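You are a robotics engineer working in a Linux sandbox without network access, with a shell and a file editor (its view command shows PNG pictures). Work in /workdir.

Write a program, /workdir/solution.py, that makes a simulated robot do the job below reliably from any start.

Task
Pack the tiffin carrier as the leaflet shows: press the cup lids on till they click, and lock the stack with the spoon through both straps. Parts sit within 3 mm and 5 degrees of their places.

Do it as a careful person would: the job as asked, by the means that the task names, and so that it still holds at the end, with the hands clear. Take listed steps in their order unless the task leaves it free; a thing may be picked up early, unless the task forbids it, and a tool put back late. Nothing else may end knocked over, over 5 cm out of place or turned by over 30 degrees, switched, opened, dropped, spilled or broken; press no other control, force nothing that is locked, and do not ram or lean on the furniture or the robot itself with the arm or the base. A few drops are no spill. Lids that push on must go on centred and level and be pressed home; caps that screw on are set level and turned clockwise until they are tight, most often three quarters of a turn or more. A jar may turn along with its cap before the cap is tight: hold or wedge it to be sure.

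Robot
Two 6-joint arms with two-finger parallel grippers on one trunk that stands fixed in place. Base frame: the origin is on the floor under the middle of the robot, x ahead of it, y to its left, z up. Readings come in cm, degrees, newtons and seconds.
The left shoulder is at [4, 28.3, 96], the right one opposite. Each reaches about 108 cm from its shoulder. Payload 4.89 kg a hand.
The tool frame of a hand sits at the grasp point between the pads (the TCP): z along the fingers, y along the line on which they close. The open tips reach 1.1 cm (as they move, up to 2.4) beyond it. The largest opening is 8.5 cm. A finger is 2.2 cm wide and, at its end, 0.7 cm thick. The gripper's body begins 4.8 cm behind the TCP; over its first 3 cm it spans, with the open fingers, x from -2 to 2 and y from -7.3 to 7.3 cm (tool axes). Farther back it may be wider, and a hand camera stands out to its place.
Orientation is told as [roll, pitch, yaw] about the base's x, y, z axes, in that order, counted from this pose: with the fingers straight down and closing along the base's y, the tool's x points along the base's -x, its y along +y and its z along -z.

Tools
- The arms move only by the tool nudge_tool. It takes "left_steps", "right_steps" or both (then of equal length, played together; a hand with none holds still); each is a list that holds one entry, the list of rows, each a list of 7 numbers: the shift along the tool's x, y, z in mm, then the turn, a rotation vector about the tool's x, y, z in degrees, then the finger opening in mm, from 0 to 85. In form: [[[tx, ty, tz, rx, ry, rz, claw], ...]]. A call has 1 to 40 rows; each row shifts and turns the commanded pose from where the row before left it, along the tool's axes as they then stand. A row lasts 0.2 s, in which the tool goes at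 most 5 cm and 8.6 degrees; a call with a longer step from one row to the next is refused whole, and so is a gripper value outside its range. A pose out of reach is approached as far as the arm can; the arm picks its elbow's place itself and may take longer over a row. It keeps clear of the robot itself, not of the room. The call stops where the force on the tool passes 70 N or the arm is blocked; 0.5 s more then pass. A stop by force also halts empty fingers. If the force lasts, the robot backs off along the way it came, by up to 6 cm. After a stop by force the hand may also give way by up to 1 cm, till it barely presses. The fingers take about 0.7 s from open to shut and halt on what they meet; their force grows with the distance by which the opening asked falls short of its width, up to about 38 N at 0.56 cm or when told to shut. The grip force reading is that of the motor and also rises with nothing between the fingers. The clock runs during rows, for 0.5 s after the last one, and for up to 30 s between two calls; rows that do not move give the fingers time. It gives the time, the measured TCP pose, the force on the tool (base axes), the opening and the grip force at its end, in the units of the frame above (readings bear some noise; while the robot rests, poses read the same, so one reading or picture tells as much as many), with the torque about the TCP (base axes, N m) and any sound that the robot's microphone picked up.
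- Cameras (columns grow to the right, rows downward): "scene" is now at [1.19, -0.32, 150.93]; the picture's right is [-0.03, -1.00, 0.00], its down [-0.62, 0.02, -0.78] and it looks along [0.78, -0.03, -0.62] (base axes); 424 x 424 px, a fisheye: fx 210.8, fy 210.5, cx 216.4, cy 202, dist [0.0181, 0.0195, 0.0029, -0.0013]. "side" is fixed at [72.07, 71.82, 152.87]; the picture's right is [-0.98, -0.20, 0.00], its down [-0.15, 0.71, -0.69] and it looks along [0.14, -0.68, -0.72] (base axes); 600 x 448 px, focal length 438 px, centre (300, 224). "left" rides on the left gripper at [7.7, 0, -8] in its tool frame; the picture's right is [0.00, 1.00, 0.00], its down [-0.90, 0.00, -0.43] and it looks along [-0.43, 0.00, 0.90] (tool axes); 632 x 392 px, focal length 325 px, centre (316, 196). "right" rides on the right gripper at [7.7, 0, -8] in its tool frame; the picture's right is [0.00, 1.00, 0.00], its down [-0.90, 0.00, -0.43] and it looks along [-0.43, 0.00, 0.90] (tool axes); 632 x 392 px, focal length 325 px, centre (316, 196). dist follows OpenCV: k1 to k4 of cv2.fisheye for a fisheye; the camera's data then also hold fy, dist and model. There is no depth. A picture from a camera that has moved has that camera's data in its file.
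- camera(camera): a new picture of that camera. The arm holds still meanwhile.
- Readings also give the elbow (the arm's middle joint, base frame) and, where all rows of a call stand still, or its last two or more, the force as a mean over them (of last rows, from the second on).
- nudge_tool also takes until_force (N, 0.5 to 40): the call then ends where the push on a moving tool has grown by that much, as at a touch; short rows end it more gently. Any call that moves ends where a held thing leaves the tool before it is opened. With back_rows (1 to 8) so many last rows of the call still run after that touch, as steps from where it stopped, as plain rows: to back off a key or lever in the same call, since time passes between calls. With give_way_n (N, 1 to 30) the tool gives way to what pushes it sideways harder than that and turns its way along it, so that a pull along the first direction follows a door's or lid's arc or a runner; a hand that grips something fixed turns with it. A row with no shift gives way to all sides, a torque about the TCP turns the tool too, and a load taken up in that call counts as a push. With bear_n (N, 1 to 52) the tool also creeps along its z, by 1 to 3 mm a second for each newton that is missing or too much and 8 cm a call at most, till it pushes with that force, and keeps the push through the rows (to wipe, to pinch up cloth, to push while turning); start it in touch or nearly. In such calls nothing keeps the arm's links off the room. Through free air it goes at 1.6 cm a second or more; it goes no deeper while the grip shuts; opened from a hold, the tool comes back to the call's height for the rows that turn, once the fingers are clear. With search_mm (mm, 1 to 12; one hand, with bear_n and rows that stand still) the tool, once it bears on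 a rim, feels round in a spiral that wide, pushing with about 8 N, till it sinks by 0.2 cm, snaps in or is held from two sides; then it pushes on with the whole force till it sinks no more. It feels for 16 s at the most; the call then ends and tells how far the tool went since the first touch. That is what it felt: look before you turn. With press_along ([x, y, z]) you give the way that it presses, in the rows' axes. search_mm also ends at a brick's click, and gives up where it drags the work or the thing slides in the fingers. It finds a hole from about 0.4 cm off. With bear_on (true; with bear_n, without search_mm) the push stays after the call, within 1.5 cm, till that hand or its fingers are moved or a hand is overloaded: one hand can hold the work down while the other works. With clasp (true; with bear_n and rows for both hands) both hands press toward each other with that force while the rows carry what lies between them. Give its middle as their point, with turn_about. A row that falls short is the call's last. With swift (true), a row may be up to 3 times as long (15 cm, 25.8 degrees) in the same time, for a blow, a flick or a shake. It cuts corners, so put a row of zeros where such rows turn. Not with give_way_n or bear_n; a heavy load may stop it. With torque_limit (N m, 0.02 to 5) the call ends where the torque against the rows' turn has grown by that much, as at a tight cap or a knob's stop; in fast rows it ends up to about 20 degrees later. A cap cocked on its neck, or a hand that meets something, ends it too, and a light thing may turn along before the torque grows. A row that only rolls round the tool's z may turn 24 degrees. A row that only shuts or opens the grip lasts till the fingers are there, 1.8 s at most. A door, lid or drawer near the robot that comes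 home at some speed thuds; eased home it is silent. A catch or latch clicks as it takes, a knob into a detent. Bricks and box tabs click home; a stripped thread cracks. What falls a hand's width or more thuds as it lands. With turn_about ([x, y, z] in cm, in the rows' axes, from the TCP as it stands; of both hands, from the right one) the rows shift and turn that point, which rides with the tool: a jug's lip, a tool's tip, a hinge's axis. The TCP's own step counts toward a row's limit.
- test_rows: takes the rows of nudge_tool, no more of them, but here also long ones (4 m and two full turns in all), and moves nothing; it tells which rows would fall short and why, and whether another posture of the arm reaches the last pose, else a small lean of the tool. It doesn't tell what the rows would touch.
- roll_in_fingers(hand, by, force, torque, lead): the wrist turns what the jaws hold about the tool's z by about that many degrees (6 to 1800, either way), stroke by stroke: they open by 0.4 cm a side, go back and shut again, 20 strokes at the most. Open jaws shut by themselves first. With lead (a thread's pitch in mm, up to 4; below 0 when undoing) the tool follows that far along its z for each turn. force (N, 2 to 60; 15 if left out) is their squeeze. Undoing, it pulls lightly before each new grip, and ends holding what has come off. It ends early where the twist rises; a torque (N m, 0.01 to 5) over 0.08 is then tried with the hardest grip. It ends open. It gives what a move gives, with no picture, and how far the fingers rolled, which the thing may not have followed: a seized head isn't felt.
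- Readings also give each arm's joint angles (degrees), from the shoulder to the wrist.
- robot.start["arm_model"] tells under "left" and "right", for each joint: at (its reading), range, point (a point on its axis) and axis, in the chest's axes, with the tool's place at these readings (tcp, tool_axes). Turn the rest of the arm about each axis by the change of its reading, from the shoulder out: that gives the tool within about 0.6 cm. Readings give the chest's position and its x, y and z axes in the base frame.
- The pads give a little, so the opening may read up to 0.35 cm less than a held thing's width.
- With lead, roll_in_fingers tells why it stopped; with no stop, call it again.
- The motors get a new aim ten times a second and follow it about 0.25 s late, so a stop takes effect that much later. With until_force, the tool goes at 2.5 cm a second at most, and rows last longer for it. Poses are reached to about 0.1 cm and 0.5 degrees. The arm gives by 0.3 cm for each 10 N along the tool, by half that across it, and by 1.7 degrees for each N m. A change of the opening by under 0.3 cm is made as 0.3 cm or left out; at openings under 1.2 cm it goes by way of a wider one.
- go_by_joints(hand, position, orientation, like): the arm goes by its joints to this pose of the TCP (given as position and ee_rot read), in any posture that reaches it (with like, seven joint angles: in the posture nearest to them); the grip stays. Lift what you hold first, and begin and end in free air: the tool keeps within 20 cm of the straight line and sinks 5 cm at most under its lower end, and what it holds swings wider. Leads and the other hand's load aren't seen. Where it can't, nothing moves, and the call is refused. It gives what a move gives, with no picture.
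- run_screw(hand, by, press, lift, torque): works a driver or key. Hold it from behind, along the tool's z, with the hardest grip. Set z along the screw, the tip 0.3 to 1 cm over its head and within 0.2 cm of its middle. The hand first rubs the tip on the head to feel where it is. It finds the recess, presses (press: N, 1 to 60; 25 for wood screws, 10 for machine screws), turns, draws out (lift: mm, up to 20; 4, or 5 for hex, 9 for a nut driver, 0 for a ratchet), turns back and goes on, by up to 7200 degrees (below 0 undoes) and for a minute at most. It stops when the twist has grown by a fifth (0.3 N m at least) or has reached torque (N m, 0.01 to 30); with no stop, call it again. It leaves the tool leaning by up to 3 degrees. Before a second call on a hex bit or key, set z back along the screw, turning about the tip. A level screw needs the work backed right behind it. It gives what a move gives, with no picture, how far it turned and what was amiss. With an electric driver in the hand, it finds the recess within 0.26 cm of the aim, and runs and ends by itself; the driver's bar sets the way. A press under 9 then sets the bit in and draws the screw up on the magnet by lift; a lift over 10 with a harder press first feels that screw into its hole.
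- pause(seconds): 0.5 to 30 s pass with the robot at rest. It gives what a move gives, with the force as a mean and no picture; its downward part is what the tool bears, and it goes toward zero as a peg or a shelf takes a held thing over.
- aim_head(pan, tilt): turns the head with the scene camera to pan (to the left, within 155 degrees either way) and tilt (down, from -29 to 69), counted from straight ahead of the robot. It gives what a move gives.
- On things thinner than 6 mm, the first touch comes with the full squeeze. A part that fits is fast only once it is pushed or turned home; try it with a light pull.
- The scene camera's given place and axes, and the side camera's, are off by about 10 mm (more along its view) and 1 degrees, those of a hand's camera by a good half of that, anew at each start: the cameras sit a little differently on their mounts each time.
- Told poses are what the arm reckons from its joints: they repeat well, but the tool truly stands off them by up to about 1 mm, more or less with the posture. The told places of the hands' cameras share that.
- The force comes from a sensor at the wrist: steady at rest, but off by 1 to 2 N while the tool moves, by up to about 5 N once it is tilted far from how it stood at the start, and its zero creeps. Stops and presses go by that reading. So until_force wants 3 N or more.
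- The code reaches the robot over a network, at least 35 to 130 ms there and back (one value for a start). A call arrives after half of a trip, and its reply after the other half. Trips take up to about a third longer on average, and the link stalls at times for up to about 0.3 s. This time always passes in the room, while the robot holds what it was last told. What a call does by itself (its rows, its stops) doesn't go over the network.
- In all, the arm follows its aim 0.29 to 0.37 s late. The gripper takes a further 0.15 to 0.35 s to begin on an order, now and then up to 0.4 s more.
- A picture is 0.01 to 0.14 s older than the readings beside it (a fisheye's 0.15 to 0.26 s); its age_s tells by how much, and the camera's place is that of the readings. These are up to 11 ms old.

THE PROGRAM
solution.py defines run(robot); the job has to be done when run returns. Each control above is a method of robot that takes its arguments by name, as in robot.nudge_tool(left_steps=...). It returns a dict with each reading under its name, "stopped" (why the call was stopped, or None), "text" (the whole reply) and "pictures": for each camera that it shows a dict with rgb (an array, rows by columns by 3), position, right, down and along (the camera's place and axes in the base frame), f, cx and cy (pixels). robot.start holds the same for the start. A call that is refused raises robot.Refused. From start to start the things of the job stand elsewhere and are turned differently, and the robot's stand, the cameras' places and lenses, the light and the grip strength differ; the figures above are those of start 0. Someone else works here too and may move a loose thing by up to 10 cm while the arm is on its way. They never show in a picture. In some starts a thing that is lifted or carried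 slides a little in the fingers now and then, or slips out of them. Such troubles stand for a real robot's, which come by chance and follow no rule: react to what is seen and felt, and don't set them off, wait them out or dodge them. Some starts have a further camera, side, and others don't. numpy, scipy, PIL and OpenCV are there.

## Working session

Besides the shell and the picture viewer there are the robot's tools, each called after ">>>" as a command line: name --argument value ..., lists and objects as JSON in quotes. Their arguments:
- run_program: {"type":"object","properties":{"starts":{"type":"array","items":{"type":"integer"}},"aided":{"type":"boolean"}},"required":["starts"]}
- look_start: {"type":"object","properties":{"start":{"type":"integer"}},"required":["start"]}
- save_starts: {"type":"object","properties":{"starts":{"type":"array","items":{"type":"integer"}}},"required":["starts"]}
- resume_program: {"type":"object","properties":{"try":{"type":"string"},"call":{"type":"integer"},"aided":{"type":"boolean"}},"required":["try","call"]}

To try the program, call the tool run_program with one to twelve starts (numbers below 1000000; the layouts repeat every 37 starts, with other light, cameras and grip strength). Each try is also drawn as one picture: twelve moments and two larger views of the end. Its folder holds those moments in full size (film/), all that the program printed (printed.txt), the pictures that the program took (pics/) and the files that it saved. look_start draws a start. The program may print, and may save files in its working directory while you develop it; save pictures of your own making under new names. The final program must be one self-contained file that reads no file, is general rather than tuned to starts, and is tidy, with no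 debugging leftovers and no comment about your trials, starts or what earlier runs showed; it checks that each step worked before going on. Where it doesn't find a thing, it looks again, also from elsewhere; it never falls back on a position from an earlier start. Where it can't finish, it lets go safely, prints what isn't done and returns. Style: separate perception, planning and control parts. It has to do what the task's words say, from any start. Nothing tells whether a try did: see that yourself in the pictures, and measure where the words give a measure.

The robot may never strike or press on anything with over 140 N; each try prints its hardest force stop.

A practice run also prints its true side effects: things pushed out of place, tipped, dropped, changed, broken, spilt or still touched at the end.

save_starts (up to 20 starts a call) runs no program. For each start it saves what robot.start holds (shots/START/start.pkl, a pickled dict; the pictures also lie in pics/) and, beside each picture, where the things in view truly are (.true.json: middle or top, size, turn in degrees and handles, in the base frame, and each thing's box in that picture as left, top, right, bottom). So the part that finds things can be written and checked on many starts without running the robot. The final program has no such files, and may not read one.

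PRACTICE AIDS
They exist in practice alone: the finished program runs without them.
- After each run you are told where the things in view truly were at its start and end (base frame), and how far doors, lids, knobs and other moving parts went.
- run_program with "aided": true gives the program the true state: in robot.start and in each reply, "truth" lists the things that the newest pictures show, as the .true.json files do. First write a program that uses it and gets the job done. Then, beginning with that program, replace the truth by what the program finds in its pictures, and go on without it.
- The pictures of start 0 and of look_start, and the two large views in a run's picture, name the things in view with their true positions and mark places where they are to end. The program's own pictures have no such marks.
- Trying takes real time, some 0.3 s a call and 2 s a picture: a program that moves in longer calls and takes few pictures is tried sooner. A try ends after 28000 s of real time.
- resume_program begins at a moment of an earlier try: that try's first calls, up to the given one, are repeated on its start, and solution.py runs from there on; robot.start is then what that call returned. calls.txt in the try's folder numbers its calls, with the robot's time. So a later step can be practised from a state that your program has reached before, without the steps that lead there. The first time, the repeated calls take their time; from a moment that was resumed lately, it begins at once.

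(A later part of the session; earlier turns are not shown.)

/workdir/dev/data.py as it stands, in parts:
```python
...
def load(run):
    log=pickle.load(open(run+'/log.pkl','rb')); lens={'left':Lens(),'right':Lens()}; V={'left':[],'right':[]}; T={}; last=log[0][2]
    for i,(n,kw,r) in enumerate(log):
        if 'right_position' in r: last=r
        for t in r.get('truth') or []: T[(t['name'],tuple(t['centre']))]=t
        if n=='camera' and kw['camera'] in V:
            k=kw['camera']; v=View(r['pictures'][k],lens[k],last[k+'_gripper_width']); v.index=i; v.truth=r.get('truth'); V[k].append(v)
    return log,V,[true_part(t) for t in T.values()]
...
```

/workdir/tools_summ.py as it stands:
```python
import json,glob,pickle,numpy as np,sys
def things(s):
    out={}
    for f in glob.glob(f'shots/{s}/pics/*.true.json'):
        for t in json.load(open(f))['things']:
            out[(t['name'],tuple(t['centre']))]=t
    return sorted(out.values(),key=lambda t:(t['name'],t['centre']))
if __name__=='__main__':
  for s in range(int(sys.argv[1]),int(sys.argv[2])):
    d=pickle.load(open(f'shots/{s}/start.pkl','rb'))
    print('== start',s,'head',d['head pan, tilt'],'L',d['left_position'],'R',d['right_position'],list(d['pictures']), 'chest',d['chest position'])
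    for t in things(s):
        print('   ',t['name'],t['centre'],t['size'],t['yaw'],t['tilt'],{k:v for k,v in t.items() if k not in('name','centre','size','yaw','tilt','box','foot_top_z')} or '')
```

```bash
cd /workdir; cat src/p3_perception.py
```

```text
# ======================================================================================
# Perception
# ======================================================================================

class Lens:
    """How a hand's camera truly sits on its mount, as against how it is told to sit."""

    def __init__(self):
        self.correction = np.eye(4)
        self.zoom = 0.0  # per cent by which the focal length is longer than told


class View:
    """A picture of a hand's camera, with its edges."""

    def __init__(self, picture, lens, width, held=None):
        axes = np.array([picture[key] for key in ("right", "down", "along")]).T
        self.told = pose(picture["position"], Rotation.from_matrix(axes).as_matrix())
        self.tool = self.told @ inverse(MOUNT)
        self.lens, self.width, self.held = lens, width, held
        self.rgb = np.float32(picture["rgb"])
        self.told_focal = picture["f"]
        self.centre = np.array([picture["cx"], picture["cy"]]) - 0.5
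        self.gradient = gradient_tensor(self.rgb)
        self.mask_fingers()

    @property
    def camera(self):
        return self.told @ self.lens.correction

    @property
    def focal(self):
        return self.told_focal * (1 + self.lens.zoom / 100)

    def pixels(self, local):
        return self.centre + self.focal * local[..., :2] / np.maximum(local[..., 2:], 0.5)

    def project(self, points):
        return self.pixels(apply(inverse(self.camera), points))

    def mask_fingers(self):
        self.free = np.zeros(self.rgb.shape[:2], np.uint8)
        self.free[3:-3, 3:-3] = 1
        for (low, high), sign in itertools.product(finger_boxes(self.width), (-1, 1)):
            corners = grid(*zip(low, high)).reshape(-1, 3) * [1, sign, 1]
            hull = cv2.convexHull(np.int32(self.project(apply(self.tool, corners))))
            cv2.fillConvexPoly(self.free, hull, 0)

    def shows(self, points, blockers=()):
        """Which of the points are in the picture, with nothing in front of them."""
        local = apply(inverse(self.camera), points)
        seen = (local[:, 2] > 2) & (sample(self.free, self.pixels(local)[None], cv2.INTER_NEAREST)[0] > 0)
        eye = place_of(self.camera)
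        sight = unit(points.mean(0) - eye)
        spread = norm(points - points.mean(0)).max()
        for part in blockers:
            size = np.hypot(part.shape.radius, part.shape.height / 2)
            if norm(np.cross(part.middle - eye, sight)) < size + spread:
                seen &= ~part.hides(eye, points)
        return seen


def sample(image, pixels, interpolation=cv2.INTER_LINEAR):
    return cv2.remap(image, np.float32(pixels), None, interpolation)


def gradient_tensor(rgb):
    """Squared colour gradient (xx, xy, yy), scaled so that 1 is a faint but real edge."""
    smooth = cv2.GaussianBlur(np.sqrt(rgb + 10), (0, 0), 0.8)
    gx, gy = (cv2.Scharr(smooth, cv2.CV_32F, *order) / 32 for order in ((1, 0), (0, 1)))
    tensor = np.stack([(gx * gx).sum(2), (gx * gy).sum(2), (gy * gy).sum(2)], -1)
    grain = np.median(tensor[::3, ::3, 0] + tensor[::3, ::3, 2])
    return tensor / np.float32(6 * grain + (0.008 * smooth.mean()) ** 2)


def edge_points(samples, eye):
    """Where the samples of an edge are when they are seen from the eye."""
    points, directions, radii = samples[:, :3], samples[:, 3:6], samples[:, 6:]
    towards = eye - points
    towards = towards - directions * (towards * directions).sum(1, keepdims=True)
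    sine = np.minimum(radii / (norm(towards)[:, None] + 1e-9), 0.99)
    towards = unit(towards)
    return points + radii * (sine * towards + np.sqrt(1 - sine ** 2) * np.cross(directions, towards))


@dataclass
class Matches:
    """Edge samples, each with the edge in the picture that lies nearest to it."""
    points: np.ndarray
    slopes: np.ndarray  # pixels across the edge for each cm that the point moves
    offsets: np.ndarray  # pixels to the picture's edge
    weights: np.ndarray
    quality: np.ndarray

    def jacobian(self, T):
        """How the offsets shrink with a shift along and a turn about the axes of T."""
        slopes = self.slopes @ T[:3, :3]
        return np.hstack([slopes, np.radians(np.cross(apply(inverse(T), self.points), slopes))])

    def lens_jacobian(self, view):
        """How the offsets grow with a shift and a turn of the camera, and with its zoom."""
        J = self.jacobian(view.camera)
        return np.column_stack([J, J[:, 2] * apply(inverse(view.camera), self.points)[:, 2] / 100])


def match_edges(view, samples, slack):
    """Search across each sample, about as far as slack (cm), for an edge that runs its way."""
    camera = view.camera
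    points = edge_points(samples, place_of(camera))
    local = apply(inverse(camera), points)
    scale = view.focal / np.maximum(local[:, 2], 2)
    normals = unit(np.cross(local, samples[:, 3:6] @ camera[:3, :3])[:, :2])
    spread = np.maximum(slack * scale, 1.0)[:, None]
    reach = int(min(2.5 * spread.max(), 45)) + 2
    across = np.arange(-reach, reach + 1.0)
    tensor = sample(view.gradient, view.pixels(local)[:, None] + across[:, None] * normals[:, None])
    nx, ny = normals[:, :1], normals[:, 1:]
    energy = nx * nx * tensor[..., 0] + 2 * nx * ny * tensor[..., 1] + ny * ny * tensor[..., 2]
    strength = np.sqrt(np.maximum(energy, 0))
    before, here, after = strength[:, :-2], strength[:, 1:-1], strength[:, 2:]
    parallel = np.clip(4 * (energy / (tensor[..., 0] + tensor[..., 2] + 1e-6))[:, 1:-1] - 2.8, 0, 1)
    evidence = (here >= before) * (here > after) * parallel * here ** 2 / (here ** 2 + 1)
    offsets = across[1:-1] + np.clip((after - before) / (4 * here - 2 * before - 2 * after + 1e-6), -1, 1)
    weights = evidence * np.exp(-0.5 * (offsets / spread) ** 2)
    offsets = (weights * offsets).sum(1) / (weights.sum(1) + 1e-9)
    quality = weights.max(1)
    depthwise = -(normals * local[:, :2]).sum(1) / np.maximum(local[:, 2], 2)
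    slopes = scale[:, None] * np.column_stack([normals, depthwise]) @ camera[:3, :3].T
    return Matches(points, slopes, offsets, quality / (4 * spread[:, 0] ** 2), quality)


def visible_samples(part, view, others=()):
    """Which samples of a part's edges the view shows."""
    samples = moved(part.pose, part.shape.edges)
    eye = place_of(view.camera)
    points = edge_points(samples, eye)
    end_on = norm(np.cross(unit(points - eye), samples[:, 3:6])) < 0.25
    return view.shows(points, [part, *others, *filter(None, [view.held])]) & ~end_on


def nudged(T, step):
    return T @ pose(step[:3], rotation(step[3:]))


def leeway(shape, across=2.0, height=2.0, tilt=20.0, yaw=20.0):
    """How far a fit may stray from its first guess, along and about the part's own axes."""
    return np.array([across, across, height, tilt, tilt, yaw if shape.period else 0.01])


def fit(part, views, freedom, others=(), slack=0.4):
    """The part at the pose near its present one that best suits the edges in the views."""
    part = Part(part.shape, part.pose, 0.0, part.colour)
    guess, stiffness = part.pose, np.diag(np.asarray(freedom, float) ** -2)
    schedule = np.geomspace(slack, 0.06, 4 + int(2 * np.log2(slack / 0.06)))
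    for round_, spread in enumerate(schedule):
        if round_ in (0, len(schedule) // 2):
            seen = [(view, visible_samples(part, view, others)) for view in views]
            seen = [(view, chosen) for view, chosen in seen if chosen.sum() >= 8]
        samples = moved(part.pose, part.shape.edges)
        matches = [match_edges(view, samples[chosen], spread) for view, chosen in seen]
        strayed = inverse(part.pose) @ guess
        normal = stiffness.copy()
        pull = stiffness @ np.r_[place_of(strayed), rotation_vector(strayed[:3, :3])]
        for match in matches:
            J = match.jacobian(part.pose)
            weighted = J.T * match.weights * max(1.0, spread / 0.1) ** 2
            normal += weighted @ J
            pull += weighted @ match.offsets
        part.pose = nudged(part.pose, np.linalg.solve(normal, pull))
    count = sum(len(match.quality) for match in matches)
    part.score = sum(match.quality.sum() for match in matches) / (count + 10)
    return part


def pad_matches(view, slack):
    return match_edges(view, moved(view.tool, pad_edges(view.width)[0]), slack)


def calibrate_by_pads(views):
    """Find the camera's place on the hand from the pads, which stand still in all its views."""
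    brightness = np.mean([np.log(view.rgb.sum(2) + 10) for view in views], axis=0)
    samples, brighter = (array[::3] for array in pad_edges(views[0].width))
    sides = [apply(inverse(MOUNT), samples[:, :3] + sign * brighter) for sign in (1, -1)]
    shifts = grid(*[steps(-2.0, 2.0, 0.08)] * 2, steps(-4.0, 4.0, 0.1)).reshape(-1, 3)
    contrast = []
    for some in np.array_split(shifts, 16):
        light, dark = (sample(brightness, views[0].pixels(side - some[:, None])) for side in sides)
        contrast.append((np.clip(light - dark, -0.4, 0.4) * (np.minimum(light, dark) > 0)).mean(1))
    views[0].lens.correction = pose(shifts[np.concatenate(contrast).argmax()])
    calibrate(views, [], slack=0.12)


def calibrate(views, parts, slack=0.5):
    """Adjust the lens of the views till they agree on the pads and on the parts."""
    lens = views[0].lens
    stiffness = np.diag(np.array([1.0, 1.0, 1.0, *([0.7] * 4 if parts else [0.01] * 4)]) ** -2)
    for spread in np.geomspace(slack, 0.06, 9):
        parts = [fit(part, views, leeway(part.shape), slack=spread) for part in parts]
        normal = stiffness.copy()
        pull = stiffness @ np.r_[place_of(lens.correction), rotation_vector(lens.correction[:3, :3]), lens.zoom]
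        for view in views:
            match = pad_matches(view, min(spread, 0.1))
            J = match.lens_jacobian(view)
            weighted = J.T * match.quality / (2 * len(views))
            normal += weighted @ J
            pull += weighted @ match.offsets
        for part in parts:
            joint, joint_pull = np.zeros((13, 13)), np.zeros(13)
            joint[7:, 7:] = np.diag(leeway(part.shape) ** -2)
            for view in views:
                chosen = visible_samples(part, view)
                if chosen.sum() >= 8:
                    match = match_edges(view, moved(part.pose, part.shape.edges[chosen]), spread)
                    J = np.hstack([match.lens_jacobian(view), match.jacobian(part.pose)])
                    joint += J.T * match.weights @ J
                    joint_pull += J.T * match.weights @ match.offsets
            coupling = joint[:7, 7:] @ np.linalg.inv(joint[7:, 7:])
            normal += joint[:7, :7] - coupling @ joint[7:, :7]
            pull += joint_pull[:7] - coupling @ joint_pull[7:]
        step = -np.linalg.solve(normal, pull)
        lens.correction, lens.zoom = nudged(lens.correction, step[:6]), lens.zoom + step[6]
        for view in views:
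            view.mask_fingers()


class EdgeVolume:
    """The edges of several views, traced back into a block of space over the table."""

    CELL = 0.3

    def __init__(self, views, centre, half_size, height):
        self.count = int(half_size / self.CELL)
        self.origin = centre @ pose([-self.count * self.CELL, -self.count * self.CELL, 0])
        side, levels = 2 * self.count + 1, int(height / self.CELL) + 2
        total = np.zeros((levels, side, side, 7), np.float32)
        for view in views:
            forms = self.edge_forms(view, 0.25 * view.focal / norm(place_of(view.camera) - place_of(centre)))
            to_camera = inverse(view.camera) @ self.origin
            pinhole = np.array([[view.focal, 0, view.centre[0]], [0, view.focal, view.centre[1]], [0, 0, 1]])
            for level in range(levels):
                cells = np.column_stack([to_camera[:3, 1] * self.CELL, to_camera[:3, 0] * self.CELL,
                                         apply(to_camera, level * self.CELL * UP)])
                total[level] += cv2.warpPerspective(forms, pinhole @ cells, (side, side),
                                                    flags=cv2.INTER_NEAREST | cv2.WARP_INVERSE_MAP)
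        forms = total[..., :6] / np.maximum(total[..., 6:], min(3, len(views)))
        self.forms = np.ascontiguousarray(np.moveaxis(forms, -1, 1))

    def edge_forms(self, view, blur):
        """For each pixel, a quadratic form that is high for a direction along the edge seen there."""
        xx, xy, yy = np.moveaxis(view.gradient, -1, 0)
        energy, angle = np.hypot(xx - yy, 2 * xy), np.arctan2(2 * xy, xx - yy) / 2
        size = 100 * np.sqrt(np.minimum(energy, 9e4))
        thin = cv2.Canny(np.int16(size * np.cos(angle)), np.int16(size * np.sin(angle)), 40, 40, L2gradient=True)
        v, u = np.nonzero(thin * view.free)
        rays = np.column_stack([(np.column_stack([u, v]) - view.centre) / view.focal, np.ones(len(u))])
        across = unit(np.cross(rays, heading(np.degrees(angle[v, u]) + 90)))
        along = unit(np.cross(across, rays))
        axes = view.camera[:3, :3].T @ self.origin[:3, :3]
        strength = 2.5 * blur * energy[v, u] / (energy[v, u] + 1)
        forms = np.zeros((*thin.shape, 7), np.float32)
        forms[v, u, :6] = strength[:, None] * (self.products(along @ axes) - self.products(across @ axes))
        forms = cv2.GaussianBlur(forms, (0, 0), blur)
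        forms[..., 6] = view.free
        return forms

    @staticmethod
    def products(v):
        return v[:, [0, 1, 2, 0, 0, 1]] * v[:, [0, 1, 2, 1, 2, 2]] * [1, 1, 1, 2 ** 0.5, 2 ** 0.5, 2 ** 0.5]

    def sweep(self, shape, stance):
        """How well the shape's top edges match at each cell, if it stands like this over the cell."""
        samples, eye = moved(stance, shape.edges), 1000 * UP
        points = edge_points(samples, eye)
        cells = np.round(points / self.CELL).astype(int)
        usable = ~Part(shape, stance).hides(eye, points) & (abs(samples[:, 5]) < 0.8)
        chosen = np.nonzero(usable & (cells[:, 2] >= 0) & (cells[:, 2] < len(self.forms)))[0]
        chosen = chosen[::len(chosen) // 40 + 1]
        side = 2 * self.count + 1
        score = np.zeros((side, side), np.float32)
        for (i, j, level), factors in zip(cells[chosen], self.products(samples[chosen, 3:6])):
            target = score[max(0, -i):side - max(0, i), max(0, -j):side - max(0, j)]
            for form, factor in zip(self.forms[level], np.float32(factors / len(chosen))):
                if abs(factor) > 0.003:
                    target += factor * form[max(0, i):side + min(0, i), max(0, j):side + min(0, j)]
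        return score

    def guesses(self, shape, stances, count):
        """The most likely poses of the shape, each at a different spot."""
        scores = np.array([self.sweep(shape, stance) for stance in stances])
        best, found = scores.max(0), []
        for _ in range(count):
            i, j = np.unravel_index(best.argmax(), best.shape)
            cv2.circle(best, (int(j), int(i)), int(1.2 / self.CELL), -1.0, -1)
            found.append(self.origin @ shifted(stances[scores[:, i, j].argmax()], self.CELL * np.array([i, j, 0])))
        return found


def stances_of(shape):
    """The ways in which the shape may rest on the table, on a board or over a board's edge."""
    yaws = np.arange(0, shape.period, 60 / shape.radius) if shape.period else [0]
    stances = [level_pose(height * UP, yaw) for height in shape.rests for yaw in yaws]
    for lean, way, yaw in itertools.product(shape.leans, range(0, 360, 45), yaws):
        T = turned(heading(way), lean) @ turned(UP, yaw)
        stances.append(shifted(T, -apply(T, shape.surface)[:, 2].min() * UP))
    return stances


def lowest(part):
    return apply(part.pose, part.shape.surface)[:, 2].min()


def overlap(a, b):
    """The share of the smaller part's plan that the other part covers."""
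    plans = [{tuple(cell) for cell in np.round(apply(part.pose, part.shape.surface)[:, :2])} for part in (a, b)]
    return len(plans[0] & plans[1]) / min(map(len, plans))


def patch_colour(part, views):
    """The colour of the part's top, or None if no view shows it."""
    points = apply(part.pose, part.shape.patch[:, :3])
    colours = np.vstack([sample(view.rgb, view.project(points)[None])[0][view.shows(points, [part])]
                         for view in views])
    return np.median(colours, axis=0) + 4 if len(colours) else None


def looks_right(part, views):
    """Food must be coloured and steel must be grey."""
    colour = None if part.shape.patch is None else patch_colour(part, views)
    if colour is None:
        return True
    saturation = np.log(colour.max() / colour.min())
    return saturation > 0.5 if part.shape.food else saturation < 0.5


def find_parts(wanted, views, centre, half_size, known=(), tolerance=0.5):
    """Look for the wanted shapes within half_size of centre, a pose on the table top."""
    volume = EdgeVolume(views, centre, half_size, 9)
    candidates = []
    for shape in dict.fromkeys(wanted):
        for guess in volume.guesses(shape, stances_of(shape), 2 * wanted.count(shape) + 5):
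            part = fit(Part(shape, guess), views, leeway(shape), known, slack=0.5)
            rest = lowest(part) - place_of(centre)[2]
            if min(abs(rest - np.array([0, *shape.rests]))) < tolerance and looks_right(part, views):
                candidates.append(part)
    found, missing = [], list(wanted)
    for part in sorted(candidates, key=lambda part: (part.shape is DUMPLING, -part.score)):
        if part.shape in missing and part.score > 0.3 and all(overlap(part, other) < 0.3 for other in [*found, *known]):
            found.append(part)
            missing.remove(part.shape)
        else: REJ.append(part)
    return found
REJ=[]
```

```bash
cd /workdir; cat dev/data.py dev/t_find.py dev/t_boards.py; cat dev/survey.py
```

```text
import sys,pickle,time,glob,re; sys.path.insert(0,'/workdir')
import numpy as np
for f in ('p1_geometry','p2_models','p3_perception'): exec(compile(open(f'/workdir/src/{f}.py').read(),f,'exec'))
np.set_printoptions(precision=2,suppress=True,linewidth=200)
SH={'tiffin frame':FRAME,'locking spoon':SPOON,'relish cup lid':LID,'tiffin cover':COVER,'tiffin divider':DIVIDER,'fried dumpling':DUMPLING,'deep tiffin tin':DEEP_TIN,'flatbread tin':BREAD_TIN,'relish cup':CUP,'tiffin handle':HANDLE}
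def true_part(t):
    s=SH[t['name']]; c=np.array(t['centre'],float); c[2]-=t['size'][2]/2
    if s is SPOON: c[2]+=.5
    if s is DIVIDER: c=c-1.35*heading(t['yaw']+90)
    p=Part(s,level_pose(c,t['yaw'])); p.tilt=t['tilt']; p.centre=np.array(t['centre']); return p
def load(run):
    log=pickle.load(open(run+'/log.pkl','rb')); lens={'left':Lens(),'right':Lens()}; V={'left':[],'right':[]}; T={}; last=log[0][2]
    for i,(n,kw,r) in enumerate(log):
        if 'right_position' in r: last=r
        for t in r.get('truth') or []: T[(t['name'],tuple(t['centre']))]=t
        if n=='camera' and kw['camera'] in V:
            k=kw['camera']; v=View(r['pictures'][k],lens[k],last[k+'_gripper_width']); v.index=i; v.truth=r.get('truth'); V[k].append(v)
    return log,V,[true_part(t) for t in T.values()]
def draw(view,parts,scale=1,box=None,others=True,gain=None):
    im=view.rgb[:,:,::-1]; 
    x0,y0,x1,y1=box or (0,0,632,392)
    im=cv2.warpAffine(im,np.float32([[scale,0,(-x0+.5)*scale-.5],[0,scale,(-y0+.5)*scale-.5]]),(int((x1-x0)*scale),int((y1-y0)*scale)),flags=cv2.INTER_CUBIC)
    im=np.uint8(np.clip(im/(gain or np.percentile(im,99.5)),0,1)**.8*255).copy()
    for p in parts:
        ch=visible_samples(p,view,[q for q in parts if q is not p] if others else [])
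        P=edge_points(moved(p.pose,p.shape.edges[ch]),place_of(view.camera))
        for u,v in (view.project(P)-[x0,y0]+.5)*scale-.5: cv2.circle(im,(int(round(u)),int(round(v))),1 if scale>2 else 0,(0,255,0),-1)
    return im
def crop(view,part,parts=None,size=240):
    uv=view.project(apply(part.pose,part.shape.surface)); c=(uv.max(0)+uv.min(0))/2; h=(uv.max(0)-uv.min(0)).max()*.56
    return cv2.resize(draw(view,[part] if parts is None else parts,size/(2*h),(c[0]-h,c[1]-h,c[0]+h,c[1]+h)),(size,size))
def d6(T): return np.r_[place_of(T),rotation_vector(T[:3,:3])]
def true_lens(W,P):
    """lens from the true heights of flat parts, without the pads"""
    calibrate_by_pads(W); lens=W[0].lens
    flat=[p for p in P if p.tilt<1 and p.shape in (CUP,LID,DEEP_TIN,BREAD_TIN,COVER,FRAME)]
    flat=[p for p in flat if fit(p,W,leeway(p.shape)).score>.3]
    for it,spread in enumerate([.3,.2,.15,.1,.06,.06,.06]):
        N=np.eye(6)*.1; g=np.zeros(6)
        for p in flat:
            for v in W:
                ch=visible_samples(p,v)
                if ch.sum()<8: continue
                m=match_edges(v,moved(p.pose,p.shape.edges[ch]),spread); J=m.jacobian(v.camera); N+=J.T*m.weights@J*10; g+=J.T*m.weights@m.offsets*10
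        lens.correction=nudged(lens.correction,-np.linalg.solve(N,g))
    for v in W: v.mask_fingers()
RUNS=sorted(glob.glob('/workdir/runs/017*'))+sorted(glob.glob('/workdir/runs/018*'))
exec(open('/workdir/dev/data.py').read())
src=open('dev/t_boards.py').read(); ns=dict(globals()); exec(src[src.index('BOARD=31'):src.index("if __name__")],ns)
SMALL=[CUP]*3+[LID]*3+[DUMPLING]*3+[DIVIDER,HANDLE,SPOON]; TINS=[DEEP_TIN]*2+[BREAD_TIN,COVER]
E={}
for run in RUNS[int(sys.argv[1])::2]:
    log,V,P=load(run); _,T,B=ns['find_boards']([p for k,p in log[0][2]['pictures'].items() if k!='side'])
    for W in V.values():
        if W: calibrate_by_pads(W)
    allv=sorted(V['left']+V['right'],key=lambda v:v.index); out=[]; t=time.time(); F=[]
    for W,c,half,shapes in ((allv[:8],B[0][1],32,SMALL),(allv[8:16],B[1][1],36,TINS)):
        c=shifted(c,-1.6*UP)
        calibrate(W,find_parts([s for s in shapes if s in(CUP,HANDLE,*TINS)],W,c,half,tolerance=1.5))
        REJ.clear(); f=find_parts(shapes,W,c,half); calibrate(W,[p for p in f if p.shape is not DUMPLING],.2); F+=[fit(p,W,leeway(p.shape),[q for q in f if q is not p],.2) for p in f]
        out+=['%s %d'%(r.shape.name[:4],r.score*100) for r in REJ if r.score>.4 and all(overlap(r,o)<.3 for o in f)]
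    W=allv[6:8]+allv[14:16]; f=find_parts([FRAME],W,shifted(T,-1.6*UP),26); F+=f
    s=''
    for p in P:
        m=[q for q in F if q.shape is p.shape and norm(q.middle[:2]-p.centre[:2])<2]
        if not m: s+=f' MISS {p.shape.name} {p.tilt}'; continue
        q=m[0]; F.remove(q); e=[*(q.place-p.place),tilt_of(q.pose)-p.tilt,wrapped(yaw_of(q.pose)-yaw_of(p.pose),p.shape.period or .001),q.score]
        if p.shape.patch is not None: c=patch_colour(q,allv); e+=[np.log(c.max()/c.min())]
        if p.tilt<3: E.setdefault(p.shape.name,[]).append(e)
        else: s+=f' [{p.shape.name[:4]} {p.tilt} {tilt_of(q.pose):.0f} {q.score:.2f}]'
    print(run[18:],s,'| extra',[(q.shape.name,round(float(q.score),2),round(tilt_of(q.pose))) for q in F],'| rej',out,'%.0fs'%(time.time()-t))
for k,e in E.items(): e=np.array(e); print(k[:8].ljust(8),e.mean(0),e.std(0),'min',e.min(0)[5:],'max',e.max(0)[5:])
import sys,pickle,time; sys.path.insert(0,'.')
exec(open('src/p1_geometry.py').read())
from tools_summ import things
BOARD=31.; BOARD_SPACING=61.; NOMINAL_BOARD_TOP=75.6
def colours_at(picture, points):
    q = (points - picture["position"]) @ np.array([picture[k] for k in ("right", "down", "along")]).T
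    radius = np.hypot(q[..., 0], q[..., 1]) + 1e-9
    if "dist" in picture:
        angle = np.arctan2(radius, q[..., 2])
        scale = angle * (1 + sum(k * angle ** (2 * i + 2) for i, k in enumerate(picture["dist"]))) / radius
    else:
        scale = 1 / np.maximum(q[..., 2], 1e-3)
    u = picture["cx"] + picture["f"] * scale * q[..., 0] - 0.5
    v = picture["cy"] + picture.get("fy", picture["f"]) * scale * q[..., 1] - 0.5
    rows, columns = picture["rgb"].shape[:2]
    seen = (q[..., 2] > 0) & (u >= 0) & (u < columns - 1) & (v >= 0) & (v < rows - 1)
    return cv2.remap(np.float32(picture["rgb"]), np.float32(u), np.float32(v), cv2.INTER_LINEAR), seen
def warmth_at(pictures, points):
    total, count = 0.0, 0.0
    for picture in pictures:
        rgb, seen = colours_at(picture, points)
        total += seen * np.clip(2 * np.log((rgb[..., 0] + 8) / (rgb[..., 2] + 8)), -1, 1)
        count += seen
    return np.float32(total / np.maximum(count, 1))
def best_match(pictures, poses, span, pattern):
    best=(-9,None)
    half=(np.array(pattern.shape)-1)//2
    cells=grid(np.arange(-span-half[0],span+half[0]+1),np.arange(-span-half[1],span+half[1]+1),[0])[:,:,0]
    for T in poses:
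        sc=cv2.matchTemplate(warmth_at(pictures,apply(T,cells)),np.float32(pattern),cv2.TM_CCORR)/np.abs(pattern).sum()
        i,j=np.unravel_index(sc.argmax(),sc.shape)
        if sc[i,j]>best[0]: best=(sc[i,j],T@pose([i-span,j-span,0]))
    return best
def find_boards(pictures):
    u,v=np.moveaxis(abs(grid(np.arange(-19,20),np.arange(-54,55))),-1,0)
    pair=np.where((u<=BOARD/2)&(abs(v-BOARD_SPACING/2)<=BOARD/2),1.,-1.)
    s,T=best_match(pictures,[level_pose([0,0,NOMINAL_BOARD_TOP],y)@pose([80,0,0]) for y in range(-90,91,3)],45,pair)
    u,v=np.moveaxis(abs(grid(np.arange(-19,20),np.arange(-19,20))),-1,0)
    one=np.where(np.maximum(u,v)<=BOARD/2,.6,-1.)
    B=[best_match(pictures,[T@level_pose([0,k*BOARD_SPACING/2,0],y) for y in range(-12,13)],7,one) for k in(-1,1)]
    return s,T,B
if __name__=='__main__':
  np.set_printoptions(precision=1,suppress=True)
  for s in range(37):
    d=pickle.load(open(f'shots/{s}/start.pkl','rb'))
    P=[p for k,p in d['pictures'].items() if k!='side']
    sp=[t for t in things(s) if t['name']=='locking spoon'][0]
    S=level_pose(sp['centre'],sp['yaw']+90)
    t=time.time(); sc,T,B=find_boards(P)
    print(s,round(sc,2),place_of(T)[:2],round(yaw_of(T)),'|',*[f"{b:.2f} {place_of(inverse(S)@U)[:2]} {yaw_of(inverse(S)@U):.0f} |" for b,U in B],round(time.time()-t,1))
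BOARD=31.; BOARD_SPACING=61.; NOMINAL_BOARD_TOP=75.6
ARM_BASE = {"left": np.array([6.0, 42.0, 96.0]), "right": np.array([6.0, -42.0, 96.0])}
MOUNT = pose([7.7, 0, -8], np.array([[0, 1, 0], [-0.9027, 0, -0.4303], [-0.4303, 0, 0.9027]]).T)
def posture(side, T):
    sign = 1 if side == "right" else -1
    wrist = place_of(T) - 24.2 * T[:3, 2] - ARM_BASE[side]
    swing = bearing(wrist) - sign * np.degrees(np.arcsin(min(1, 13.4 / norm(wrist[:2]))))
    across = heading(swing + 90)
    link = unit(np.cross(T[:3, 2], across))
    forearm_end = wrist - 10 * link - sign * 13.4 * across
    roll = np.degrees(np.arctan2(T[:3, 1] @ link, -T[:3, 0] @ link))
    return norm(forearm_end), roll
def view_pose(side, target, distance, yaw):
    outward = bearing(target - ARM_BASE[side])
    T = pose(axes=rotation(UP * yaw) @ FINGERS_DOWN)
    T = shifted(T, -apply(T @ MOUNT, [0, 0, distance]))
    for swing in range(0, 60, 3):
        S = pose(target) @ turned(heading(outward - 90), swing) @ T
        if posture(side, S)[0] < 79: return S
    return S
class Arm:
    def __init__(s,robot,side): s.r=robot; s.side=side; s.take(robot.start)
    def take(s,r): s.last=r; s.pose=pose(r[s.side+'_position'],Rotation.from_euler('xyz',r[s.side+'_ee_rot'],degrees=True).as_matrix()@FINGERS_DOWN)
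    def rows(s,A,B):
        spin=posture(s.side,B)[1]-posture(s.side,A)[1]
        rest=B@turned(UP,-spin)
        n=int(np.ceil(max(norm(place_of(B)-place_of(A))/4.8,(abs(spin)+norm(rotation_vector(A[:3,:3].T@rest[:3,:3])))/8.3,1)))
        P=[between(A,rest,i/n)@turned(UP,spin*i/n) for i in range(n+1)]
        D=[inverse(a)@b for a,b in zip(P,P[1:])]
        return [[*map(float,place_of(d)*10),*map(float,rotation_vector(d[:3,:3])),85.] for d in D]
    def move(s,B):
        rows=s.rows(s.pose,B)
        for i in range(0,len(rows),40): s.take(s.r.nudge_tool(**{s.side+'_steps':[rows[i:i+40]]}))
        e=norm(place_of(B)-place_of(s.pose))
        if e>.6 or s.last['stopped']: print('SHORT',s.side,np.round(place_of(B)),e,posture(s.side,B),s.last[s.side+'_joint angles'],s.last['text'][:300])
def main(robot):
    t0=time.time()
    _,T,B=find_boards([p for k,p in robot.start['pictures'].items() if k!='side'])
    arms={k:Arm(robot,k) for k in ARM_BASE}
    park={'left':pose([42,40,108],FINGERS_DOWN),'right':pose([42,-40,108],FINGERS_DOWN)}
    arms['left'].move(park['left'])
    for n,(_,board) in enumerate(B):
        c=place_of(board); side=min(ARM_BASE,key=lambda k:norm(c-ARM_BASE[k])); a=arms[side]
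        if side=='left': arms['right'].move(park['right'])
        k=1 if side=='right' else -1
        for target,rolls in((c,(-150,-90,-30,30,90,150)),(place_of(T),(80,-20) if n==0 or side=='left' else (30,-80))):
            out=bearing(target-ARM_BASE[side])-k*10
            for roll in rolls:
                a.move(view_pose(side,target,38+3*n,out+k*roll)); robot.camera(camera=side)
    a.move(T@pose([2,0,28],rotation(-25*Y)@FINGERS_DOWN)); robot.camera(camera=side)
```

```bash
cd /workdir; cat dev/rec.py dev/wrap.py dev/o.sh dev/mont.py; cat dev/lib1.py
```

```text
class Rec:
    """dev only: records every call"""
    def __init__(s,robot):
        s._r=robot; s.start=robot.start; s.Refused=robot.Refused; s.log=[('start',{},robot.start)]
    def __getattr__(s,n):
        f=getattr(s._r,n)
        def g(**kw):
            r=f(**kw); s.log.append((n,kw,r)); return r
        return g
    def save(s,name='log.pkl'):
        import pickle
        pickle.dump(s.log,open(name,'wb'))
def run(robot):
    import contextlib,traceback
    robot=Rec(robot)
    with open('out.txt','w') as f, contextlib.redirect_stdout(f):
        try: main(robot)
        except Exception: print(traceback.format_exc())
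    robot.save()
#!/bin/bash
sed -e 's/stopped in row [0-9]*[^;]*asked; the commanded[^{]*got/TOUCH/' -e 's/np.float64//g' -e 's/  */ /g' $1/out.txt | cut -c1-${2:-200}
import sys,cv2,numpy as np
# mont.py out scale rot cols files...
out=sys.argv[1]; sc=float(sys.argv[2]); rot=int(sys.argv[3]); cols=int(sys.argv[4])
ims=[]
for f in sys.argv[5:]:
    im=cv2.imread(f)
    if rot: im=im[::-1,::-1]
    im=cv2.resize(im,None,fx=sc,fy=sc,interpolation=cv2.INTER_CUBIC if sc>1 else cv2.INTER_AREA).copy()
    cv2.putText(im,f.split('/')[-1],(4,14),0,0.45,(0,255,255),1)
    ims.append(im)
h=max(i.shape[0] for i in ims); w=max(i.shape[1] for i in ims)
rows=(len(ims)+cols-1)//cols
W=np.zeros((rows*h,cols*w,3),np.uint8)
for k,i in enumerate(ims): W[k//cols*h:k//cols*h+i.shape[0],k%cols*w:k%cols*w+i.shape[1]]=i
cv2.imwrite(out,W)
import numpy as np, cv2, pickle, time
from scipy.spatial.transform import Rotation as Rot
DOWN=np.diag([-1.,1.,-1.])
UP=np.array([0.,0.,1.])
def unit(v): return np.asarray(v,float)/np.linalg.norm(v)
def turn(axis,deg): return Rot.from_rotvec(unit(axis)*deg,degrees=True).as_matrix()
def pose(p=(0,0,0),R=np.eye(3)):
    T=np.eye(4);T[:3,:3]=R;T[:3,3]=p;return T
def inv(T): return pose(-T[:3,:3].T@T[:3,3],T[:3,:3].T)
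def rpy(r,p,y): return Rot.from_euler('xyz',[r,p,y],degrees=True).as_matrix()@DOWN
def tool(p,yaw=0,pitch=0,roll=0): return pose(p,rpy(roll,pitch,yaw))
def rpy_of(T): return Rot.from_matrix(T[:3,:3]@DOWN).as_euler('xyz',degrees=True)
def shifted(T,d): return pose(T[:3,3]+d,T[:3,:3])
def heading(a): return np.array([np.cos(np.radians(a)),np.sin(np.radians(a)),0])
MOUNT=pose([7.7,0,-8],np.array([[0,1,0],[-.9027,0,-.4303],[-.4303,0,.9027]]).T)
def ik(side,T):
    s=1 if side=='right' else -1
    z=T[:3,2]; W=T[:3,3]-24.2*z-np.array([6,-42*s,96.])
    q1=np.arctan2(W[1],W[0])-s*np.arcsin(13.4/np.hypot(W[0],W[1]))
    n=np.array([-np.sin(q1),np.cos(q1),0]); a=unit(np.cross(z,n))
    P=W-10*a-s*13.4*n
    q6=np.degrees(np.arctan2(T[:3,1]@a,-T[:3,0]@a))
    return np.linalg.norm(P),q6
class Arm:
    def __init__(s,robot,side):
        s.r=robot;s.side=side;s.take(robot.start);s.cmd=s.T.copy();s.claw=s.width*10 if s.width<8.4 else 85.
    def take(s,r):
        s.last=r;h=s.side
        s.T=pose(r[h+'_position'],rpy(*r[h+'_ee_rot']));s.F=np.array(r.get(h+'_mean force',r[h+'_wrist_force']));s.width=r[h+'_gripper_width']
    def rows(s,A,B,step,tstep=8.):
        d=B[:3,3]-A[:3,3]
        ya,yb=ik(s.side,A)[1],ik(s.side,B)[1]
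        rv=Rot.from_matrix(A[:3,:3].T@B[:3,:3]).as_rotvec(degrees=True)
        spin=yb-ya
        if abs(spin)<90: spin=0
        rest=Rot.from_matrix(A[:3,:3].T@B[:3,:3]@turn(UP,-spin)).as_rotvec(degrees=True)
        n=max(1,int(np.ceil(max(np.linalg.norm(d)/step,(abs(spin)+np.linalg.norm(rest))/tstep))))
        out=[];P=A
        for i in range(1,n+1):
            Q=pose(A[:3,3]+d*i/n,A[:3,:3]@Rot.from_rotvec(rest*i/n,degrees=True).as_matrix()@turn(UP,spin*i/n))
            D=inv(P)@Q;P=Q
            out.append([*map(float,D[:3,3]*10),*map(float,Rot.from_matrix(D[:3,:3]).as_rotvec(degrees=True)),float(s.claw)])
        return out
    def send(s,rows,**kw):
        for i in range(0,len(rows),40):
            s.take(s.r.nudge_tool(**{s.side+'_steps':[rows[i:i+40]]},**kw))
            if s.last['stopped']: break
    def show(s,tag):
        r=s.last;h=s.side
        extra={k:v for k,v in r.items() if not k.startswith(('left_','right_','chest','head')) and k not in('text','pictures','truth','time_s','stopped') and 'joints allow' not in k}
        print(f"[{len(s.r.log)-1}] {tag} {h} cmd",np.round(s.cmd[:3,3],2),np.round(rpy_of(s.cmd),1),'at',r[h+'_position'],r[h+'_ee_rot'],'F',s.F,'M',r[h+'_torque'],'w',s.width,r[h+'_grip_force'],(r['stopped'] or '')[:18],extra or '')
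    def go(s,*Ts,claw=None,step=4.5,still=0,**kw):
        if claw is not None:s.claw=claw
        rows=[];A=s.cmd
        for B in Ts: rows+=s.rows(A,B,step);A=B
        rows+=[[0,0,0,0,0,0,float(s.claw)]]*still
        s.send(rows,**kw); s.cmd=A; s.show('go')
        if s.last['stopped'] or kw or np.linalg.norm(s.T[:3,3]-A[:3,3])>0.5: s.cmd=s.T.copy()
    def grip(s,claw):
        s.claw=claw; s.send([[0,0,0,0,0,0,float(claw)]]); s.show('grip')
    def still(s,n=3):
        s.send([[0,0,0,0,0,0,float(s.claw)]]*n); s.show('still')
    def pic(s): return s.r.camera(camera=s.side)['pictures'][s.side]
def looking(target,dist,yaw,off=25.5):
    """tool pose whose camera is dist from target, off degrees from straight down"""
    R=rpy(0,25.5-off,yaw); C=R@MOUNT[:3,:3]
    return pose(np.array(target)-C[:,2]*dist-R@MOUNT[:3,3],R)
def tip(w): return 1.1+np.sqrt(5.75**2-(3.7-(8.54-w)/2)**2)-4.4
def oriented(yaw,lean=0): return turn(UP,yaw)@turn([0,1,0],lean)@DOWN
def tips_at(p,R,w): return pose(np.array(p,float)-R[:,2]*tip(w),R)
def truth(r,name,near):
    c=[t for t in r['truth'] if t['name']==name]
    t=min(c,key=lambda t:np.linalg.norm(np.array(t['centre'][:2])-near[:2])); return t
def tell(arm,*names):
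    r=arm.r.camera(camera=arm.side)
    for t in r.get('truth',[]):
        if any(n in t['name'] for n in names): print('    ',t['name'],t['centre'],t['yaw'],t['tilt'],t['foot_top_z'])
    return r
def cam_at(eye,target,up=UP):
    z=unit(np.array(target,float)-eye); x=unit(np.cross(z,up)); y=np.cross(z,x)
    return pose(eye,np.array([-x,-y,z]).T)@inv(MOUNT)
def boxes(w):
    h,t=w/2,tip(w); s=w/8.5
    knee=(6.3+1.0*s, -6.35-2.4*s)
    both=[(1.1,h,h+.8,t-3.75,t),(1.1,h,h+1.35,t-3.9,t-.5),(1.4,h,h+3.1,t-5.7,t-3.9),(1.95,0 if w<1 else min(h,1.),h+1.4,-8.5,t-3.9)]
    for k in(1,2,3):
        a,b=(k-1)/3,k/3
        both.append((1.5,0,h+3.1+(knee[0]-h-3.1)*b,knee[1]-1.2,t-4.6+(knee[1]+.9-t+4.6)*a))
    B=[(-x,x,*sorted((sg*y0,sg*y1)),z0,z1) for x,y0,y1,z0,z1 in both for sg in(1,-1)]
    B+=[(-3,3,-3.8,3.8,-10,-5.2),(-3.8,3.8,-2.2,2.2,-22,-9),(-2.2,2.2,-3.8,3.8,-22,-9),(-3.1,3.1,-3.1,3.1,-22,-9),(6.6,9.5,-1.5,1.5,-12,-8.8),(3,7,-1.,1.,-13.2,-10.5),(-5.5,-3,-1.65,1.65,-12.5,-8.6)]
    B=np.array(B); return B[:,0::2],B[:,1::2]
def gap(T,w,P):
    lo,hi=boxes(w); Q=(P-T[:3,3])@T[:3,:3]
    d=np.maximum(lo[:,None]-Q,Q-hi[:,None]); g=np.linalg.norm(np.maximum(d,0),axis=2)+np.minimum(d.max(2),0)
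    return round(g.min(),2),int(g.min(1).argmin())

def ringp(c,r,z):
    a=np.radians(np.arange(0,360,3)); return np.c_[c[0]+r*np.cos(a),c[1]+r*np.sin(a),z+0*a]
def straps(c,yaw): return np.array([np.r_[c[:2],z]+sx*x*heading(yaw)+y*heading(yaw+90) for sx in(1,-1) for x in(6.25,6.55) for z in np.arange(74,92.6,.5) for y in np.linspace(-1,1,3)])
def best_yaw(arm,f,w,P,yaws=range(-180,180,10),ups=(0,2,4,7,10,13)):
    sc=[(min(min(gap(shifted(f(y),[0,0,u]),w,P)[0] for u in ups),1.)-abs(ik(arm.side,f(y))[1])/1000,y) for y in yaws]
    print('   best',sorted(sc)[::-1][:4]); return max(sc)[1]
def where(arm,name,near):
    t=truth(arm.r.camera(camera=arm.side),name,np.array(near)); print('    ',t['name'],t['centre'],t['yaw'],t['tilt'],t['foot_top_z']); return t
```

```bash
cd /workdir; ls start0/pics shots/0 shots/0/pics runs/018_start4 runs/018_start4/pics | head -80; python3 - <<'E'
import pickle,numpy as np
log=pickle.load(open('runs/018_start4/log.pkl','rb'))
print(log[0][2].keys())
for t in log[0][2]['truth']: print(t)
print(log[2][2]['text'][:1500])
E
```

```text
runs/018_start4:
calls.txt
film
film.png
log.pkl
out.txt
pics
printed.txt
solution.py

runs/018_start4/pics:
000_left.json
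000_left.png
000_right.json
000_right.png
000_scene.json
000_scene.png
000_side.json
000_side.png
004_right.json
004_right.png
006_right.json
006_right.png
008_right.json
008_right.png
011_right.json
011_right.png
013_right.json
013_right.png
015_right.json
015_right.png
018_right.json
018_right.png
020_right.json
020_right.png
025_left.json
025_left.png
027_left.json
027_left.png
029_left.json
029_left.png
032_left.json
032_left.png
034_left.json
034_left.png
037_left.json
037_left.png
039_left.json
039_left.png
042_left.json
042_left.png
044_left.json
044_left.png

shots/0:
pics
start.pkl

shots/0/pics:
000_left.json
000_left.png
000_left.true.json
000_right.json
000_right.png
000_right.true.json
000_scene.json
000_scene.png
000_scene.true.json
000_side.json
000_side.png
000_side.true.json

start0/pics:
000_left.json
000_left.png
000_right.json
000_right.png
000_scene.json
000_scene.png
000_side.json
dict_keys(['stopped', 'text', 'time_s', 'left_position', 'left_ee_rot', 'left_wrist_force', 'left_torque', 'left_gripper_width', 'left_grip_force', 'left_joint angles', 'left_elbow', 'right_position', 'right_ee_rot', 'right_wrist_force', 'right_torque', 'right_gripper_width', 'right_grip_force', 'right_joint angles', 'right_elbow', 'chest position', 'chest axes', 'head pan, tilt', 'truth', 'pictures', 'arm_model'])
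{'name': 'tiffin frame', 'centre': [88.1, -3.3, 83.2], 'size': [13.1, 12.5, 18.5], 'yaw': -159.0, 'tilt': 0, 'foot_top_z': [74.0, 92.5]}
{'name': 'deep tiffin tin', 'centre': [64.6, 11.1, 78.6], 'size': [12.2, 12.2, 6.0], 'yaw': 64.0, 'tilt': 0, 'foot_top_z': [75.6, 81.6]}
{'name': 'tiffin cover', 'centre': [67.0, 39.9, 76.4], 'size': [12.2, 12.2, 2.0], 'yaw': -11.0, 'tilt': 15, 'foot_top_z': [73.6, 79.2]}
{'name': 'flatbread tin', 'centre': [89.7, 35.5, 77.4], 'size': [12.2, 12.2, 3.6], 'yaw': -143.0, 'tilt': 0, 'foot_top_z': [75.6, 79.2]}
{'name': 'relish cup', 'centre': [66.0, -21.5, 77.1], 'size': [4.7, 4.7, 3.0], 'yaw': 90.0, 'tilt': 0, 'foot_top_z': [75.6, 78.6]}
{'name': 'tiffin divider', 'centre': [73.1, -47.9, 77.4], 'size': [10.0, 8.6, 3.6], 'yaw': -140.0, 'tilt': 0, 'foot_top_z': [75.6, 79.2]}
{'name': 'fried dumpling', 'centre': [88.8, -47.6, 77.4], 'size': [4.0, 4.0, 3.6], 'yaw': -110.0, 'tilt': 0, 'foot_top_z': [75.6, 79.2]}
{'name': 'relish cup', 'centre': [66.0, -29.3, 77.1], 'size': [4.7, 4.7, 3.0], 'yaw': 90.0, 'tilt': 0, 'foot_top_z': [75.6, 78.6]}
{'name': 'deep tiffin tin', 'centre': [86.8, 15.4, 78.6], 'size': [12.2, 12.2, 6.0], 'yaw': 88.0, 'tilt': 0, 'foot_top_z': [75.6, 81.6]}
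{'name': 'fried dumpling', 'centre': [80.9, -27.8, 77.4], 'size': [4.0, 4.0, 3.6], 'yaw': 130.0, 'tilt': 0, 'foot_top_z': [75.6, 79.2]}
{'name': 'tiffin handle', 'centre': [87.5, -26.5, 79.1], 'size': [14.8, 3.4, 5.5], 'yaw': -90.0, 'tilt': 0, 'foot_top_z': [76.4, 81.8]}
{'name': 'relish cup', 'centre': [66.0, -37.1, 77.1], 'size': [4.7, 4.7, 3.0], 'yaw': 90.0, 'tilt': 0, 'foot_top_z': [75.6, 78.6]}
{'name': 'fried dumpling', 'centre': [87.2, -40.6, 77.4], 'size': [4.0, 4.0, 3.6], 'yaw': 117.0, 'tilt': 0, 'foot_top_z': [75.6, 79.2]}
{'name': 'locking spoon', 'centre': [93.3, -29.9, 76.7], 'size': [21.5, 3.2, 0.8], 'yaw': -90.0, 'tilt': 0, 'foot_top_z': [76.3, 77.1]}
{'name': 'relish cup lid', 'centre': [80.9, -17.1, 76.0], 'size': [4.9, 4.9, 2.2], 'yaw': -9.0, 'tilt': 38, 'foot_top_z': [73.3, 78.6]}
{'name': 'relish cup lid', 'centre': [73.7, -29.3, 76.7], 'size': [4.9, 4.9, 2.2], 'yaw': 90.0, 'tilt': 0, 'foot_top_z': [75.6, 77.8]}
time_s: 7.9
left_position: [42.02, 39.98, 107.97]
left_ee_rot: [0.0, -0.1, 0.2]
left_wrist_force: [0.0, -0.5, 0.0]
left_torque: [0.07, 0.0, 0.0]
left_gripper_width: 8.51
left_grip_force: 0.0
left_joint angles: [-18.6, -21.5, 0.0, 116.4, 95.0, 90.0, -18.5]
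left_elbow: [-8.49, 36.4, 135.5]
right_position: [84.72, -29.65, 101.9]
right_ee_rot: [0.1, -0.2, -153.2]
right_wrist_force: [-0.5, 0.7, 0.5]
right_torque: [-0.11, -0.05, 0.02]
right_gripper_width: 8.51
right_grip_force: 0.1
right_joint angles: [-0.7, 43.8, 0.0, 47.0, 90.7, 90.2, 152.5]
right_elbow: [35.41, -41.71, 126.7]
right joints allow a turn about the tool's z of: [20.0, -320.0]
chest position: [-0.03, -0.02, 96.0]
chest axes: [[1.0, 0.0001, 0.0002], [-0.0001, 1.0, 0.0], [-0.0002, 0.0, 1.0]]
head pan, tilt: [-3.0, 42.9]
```

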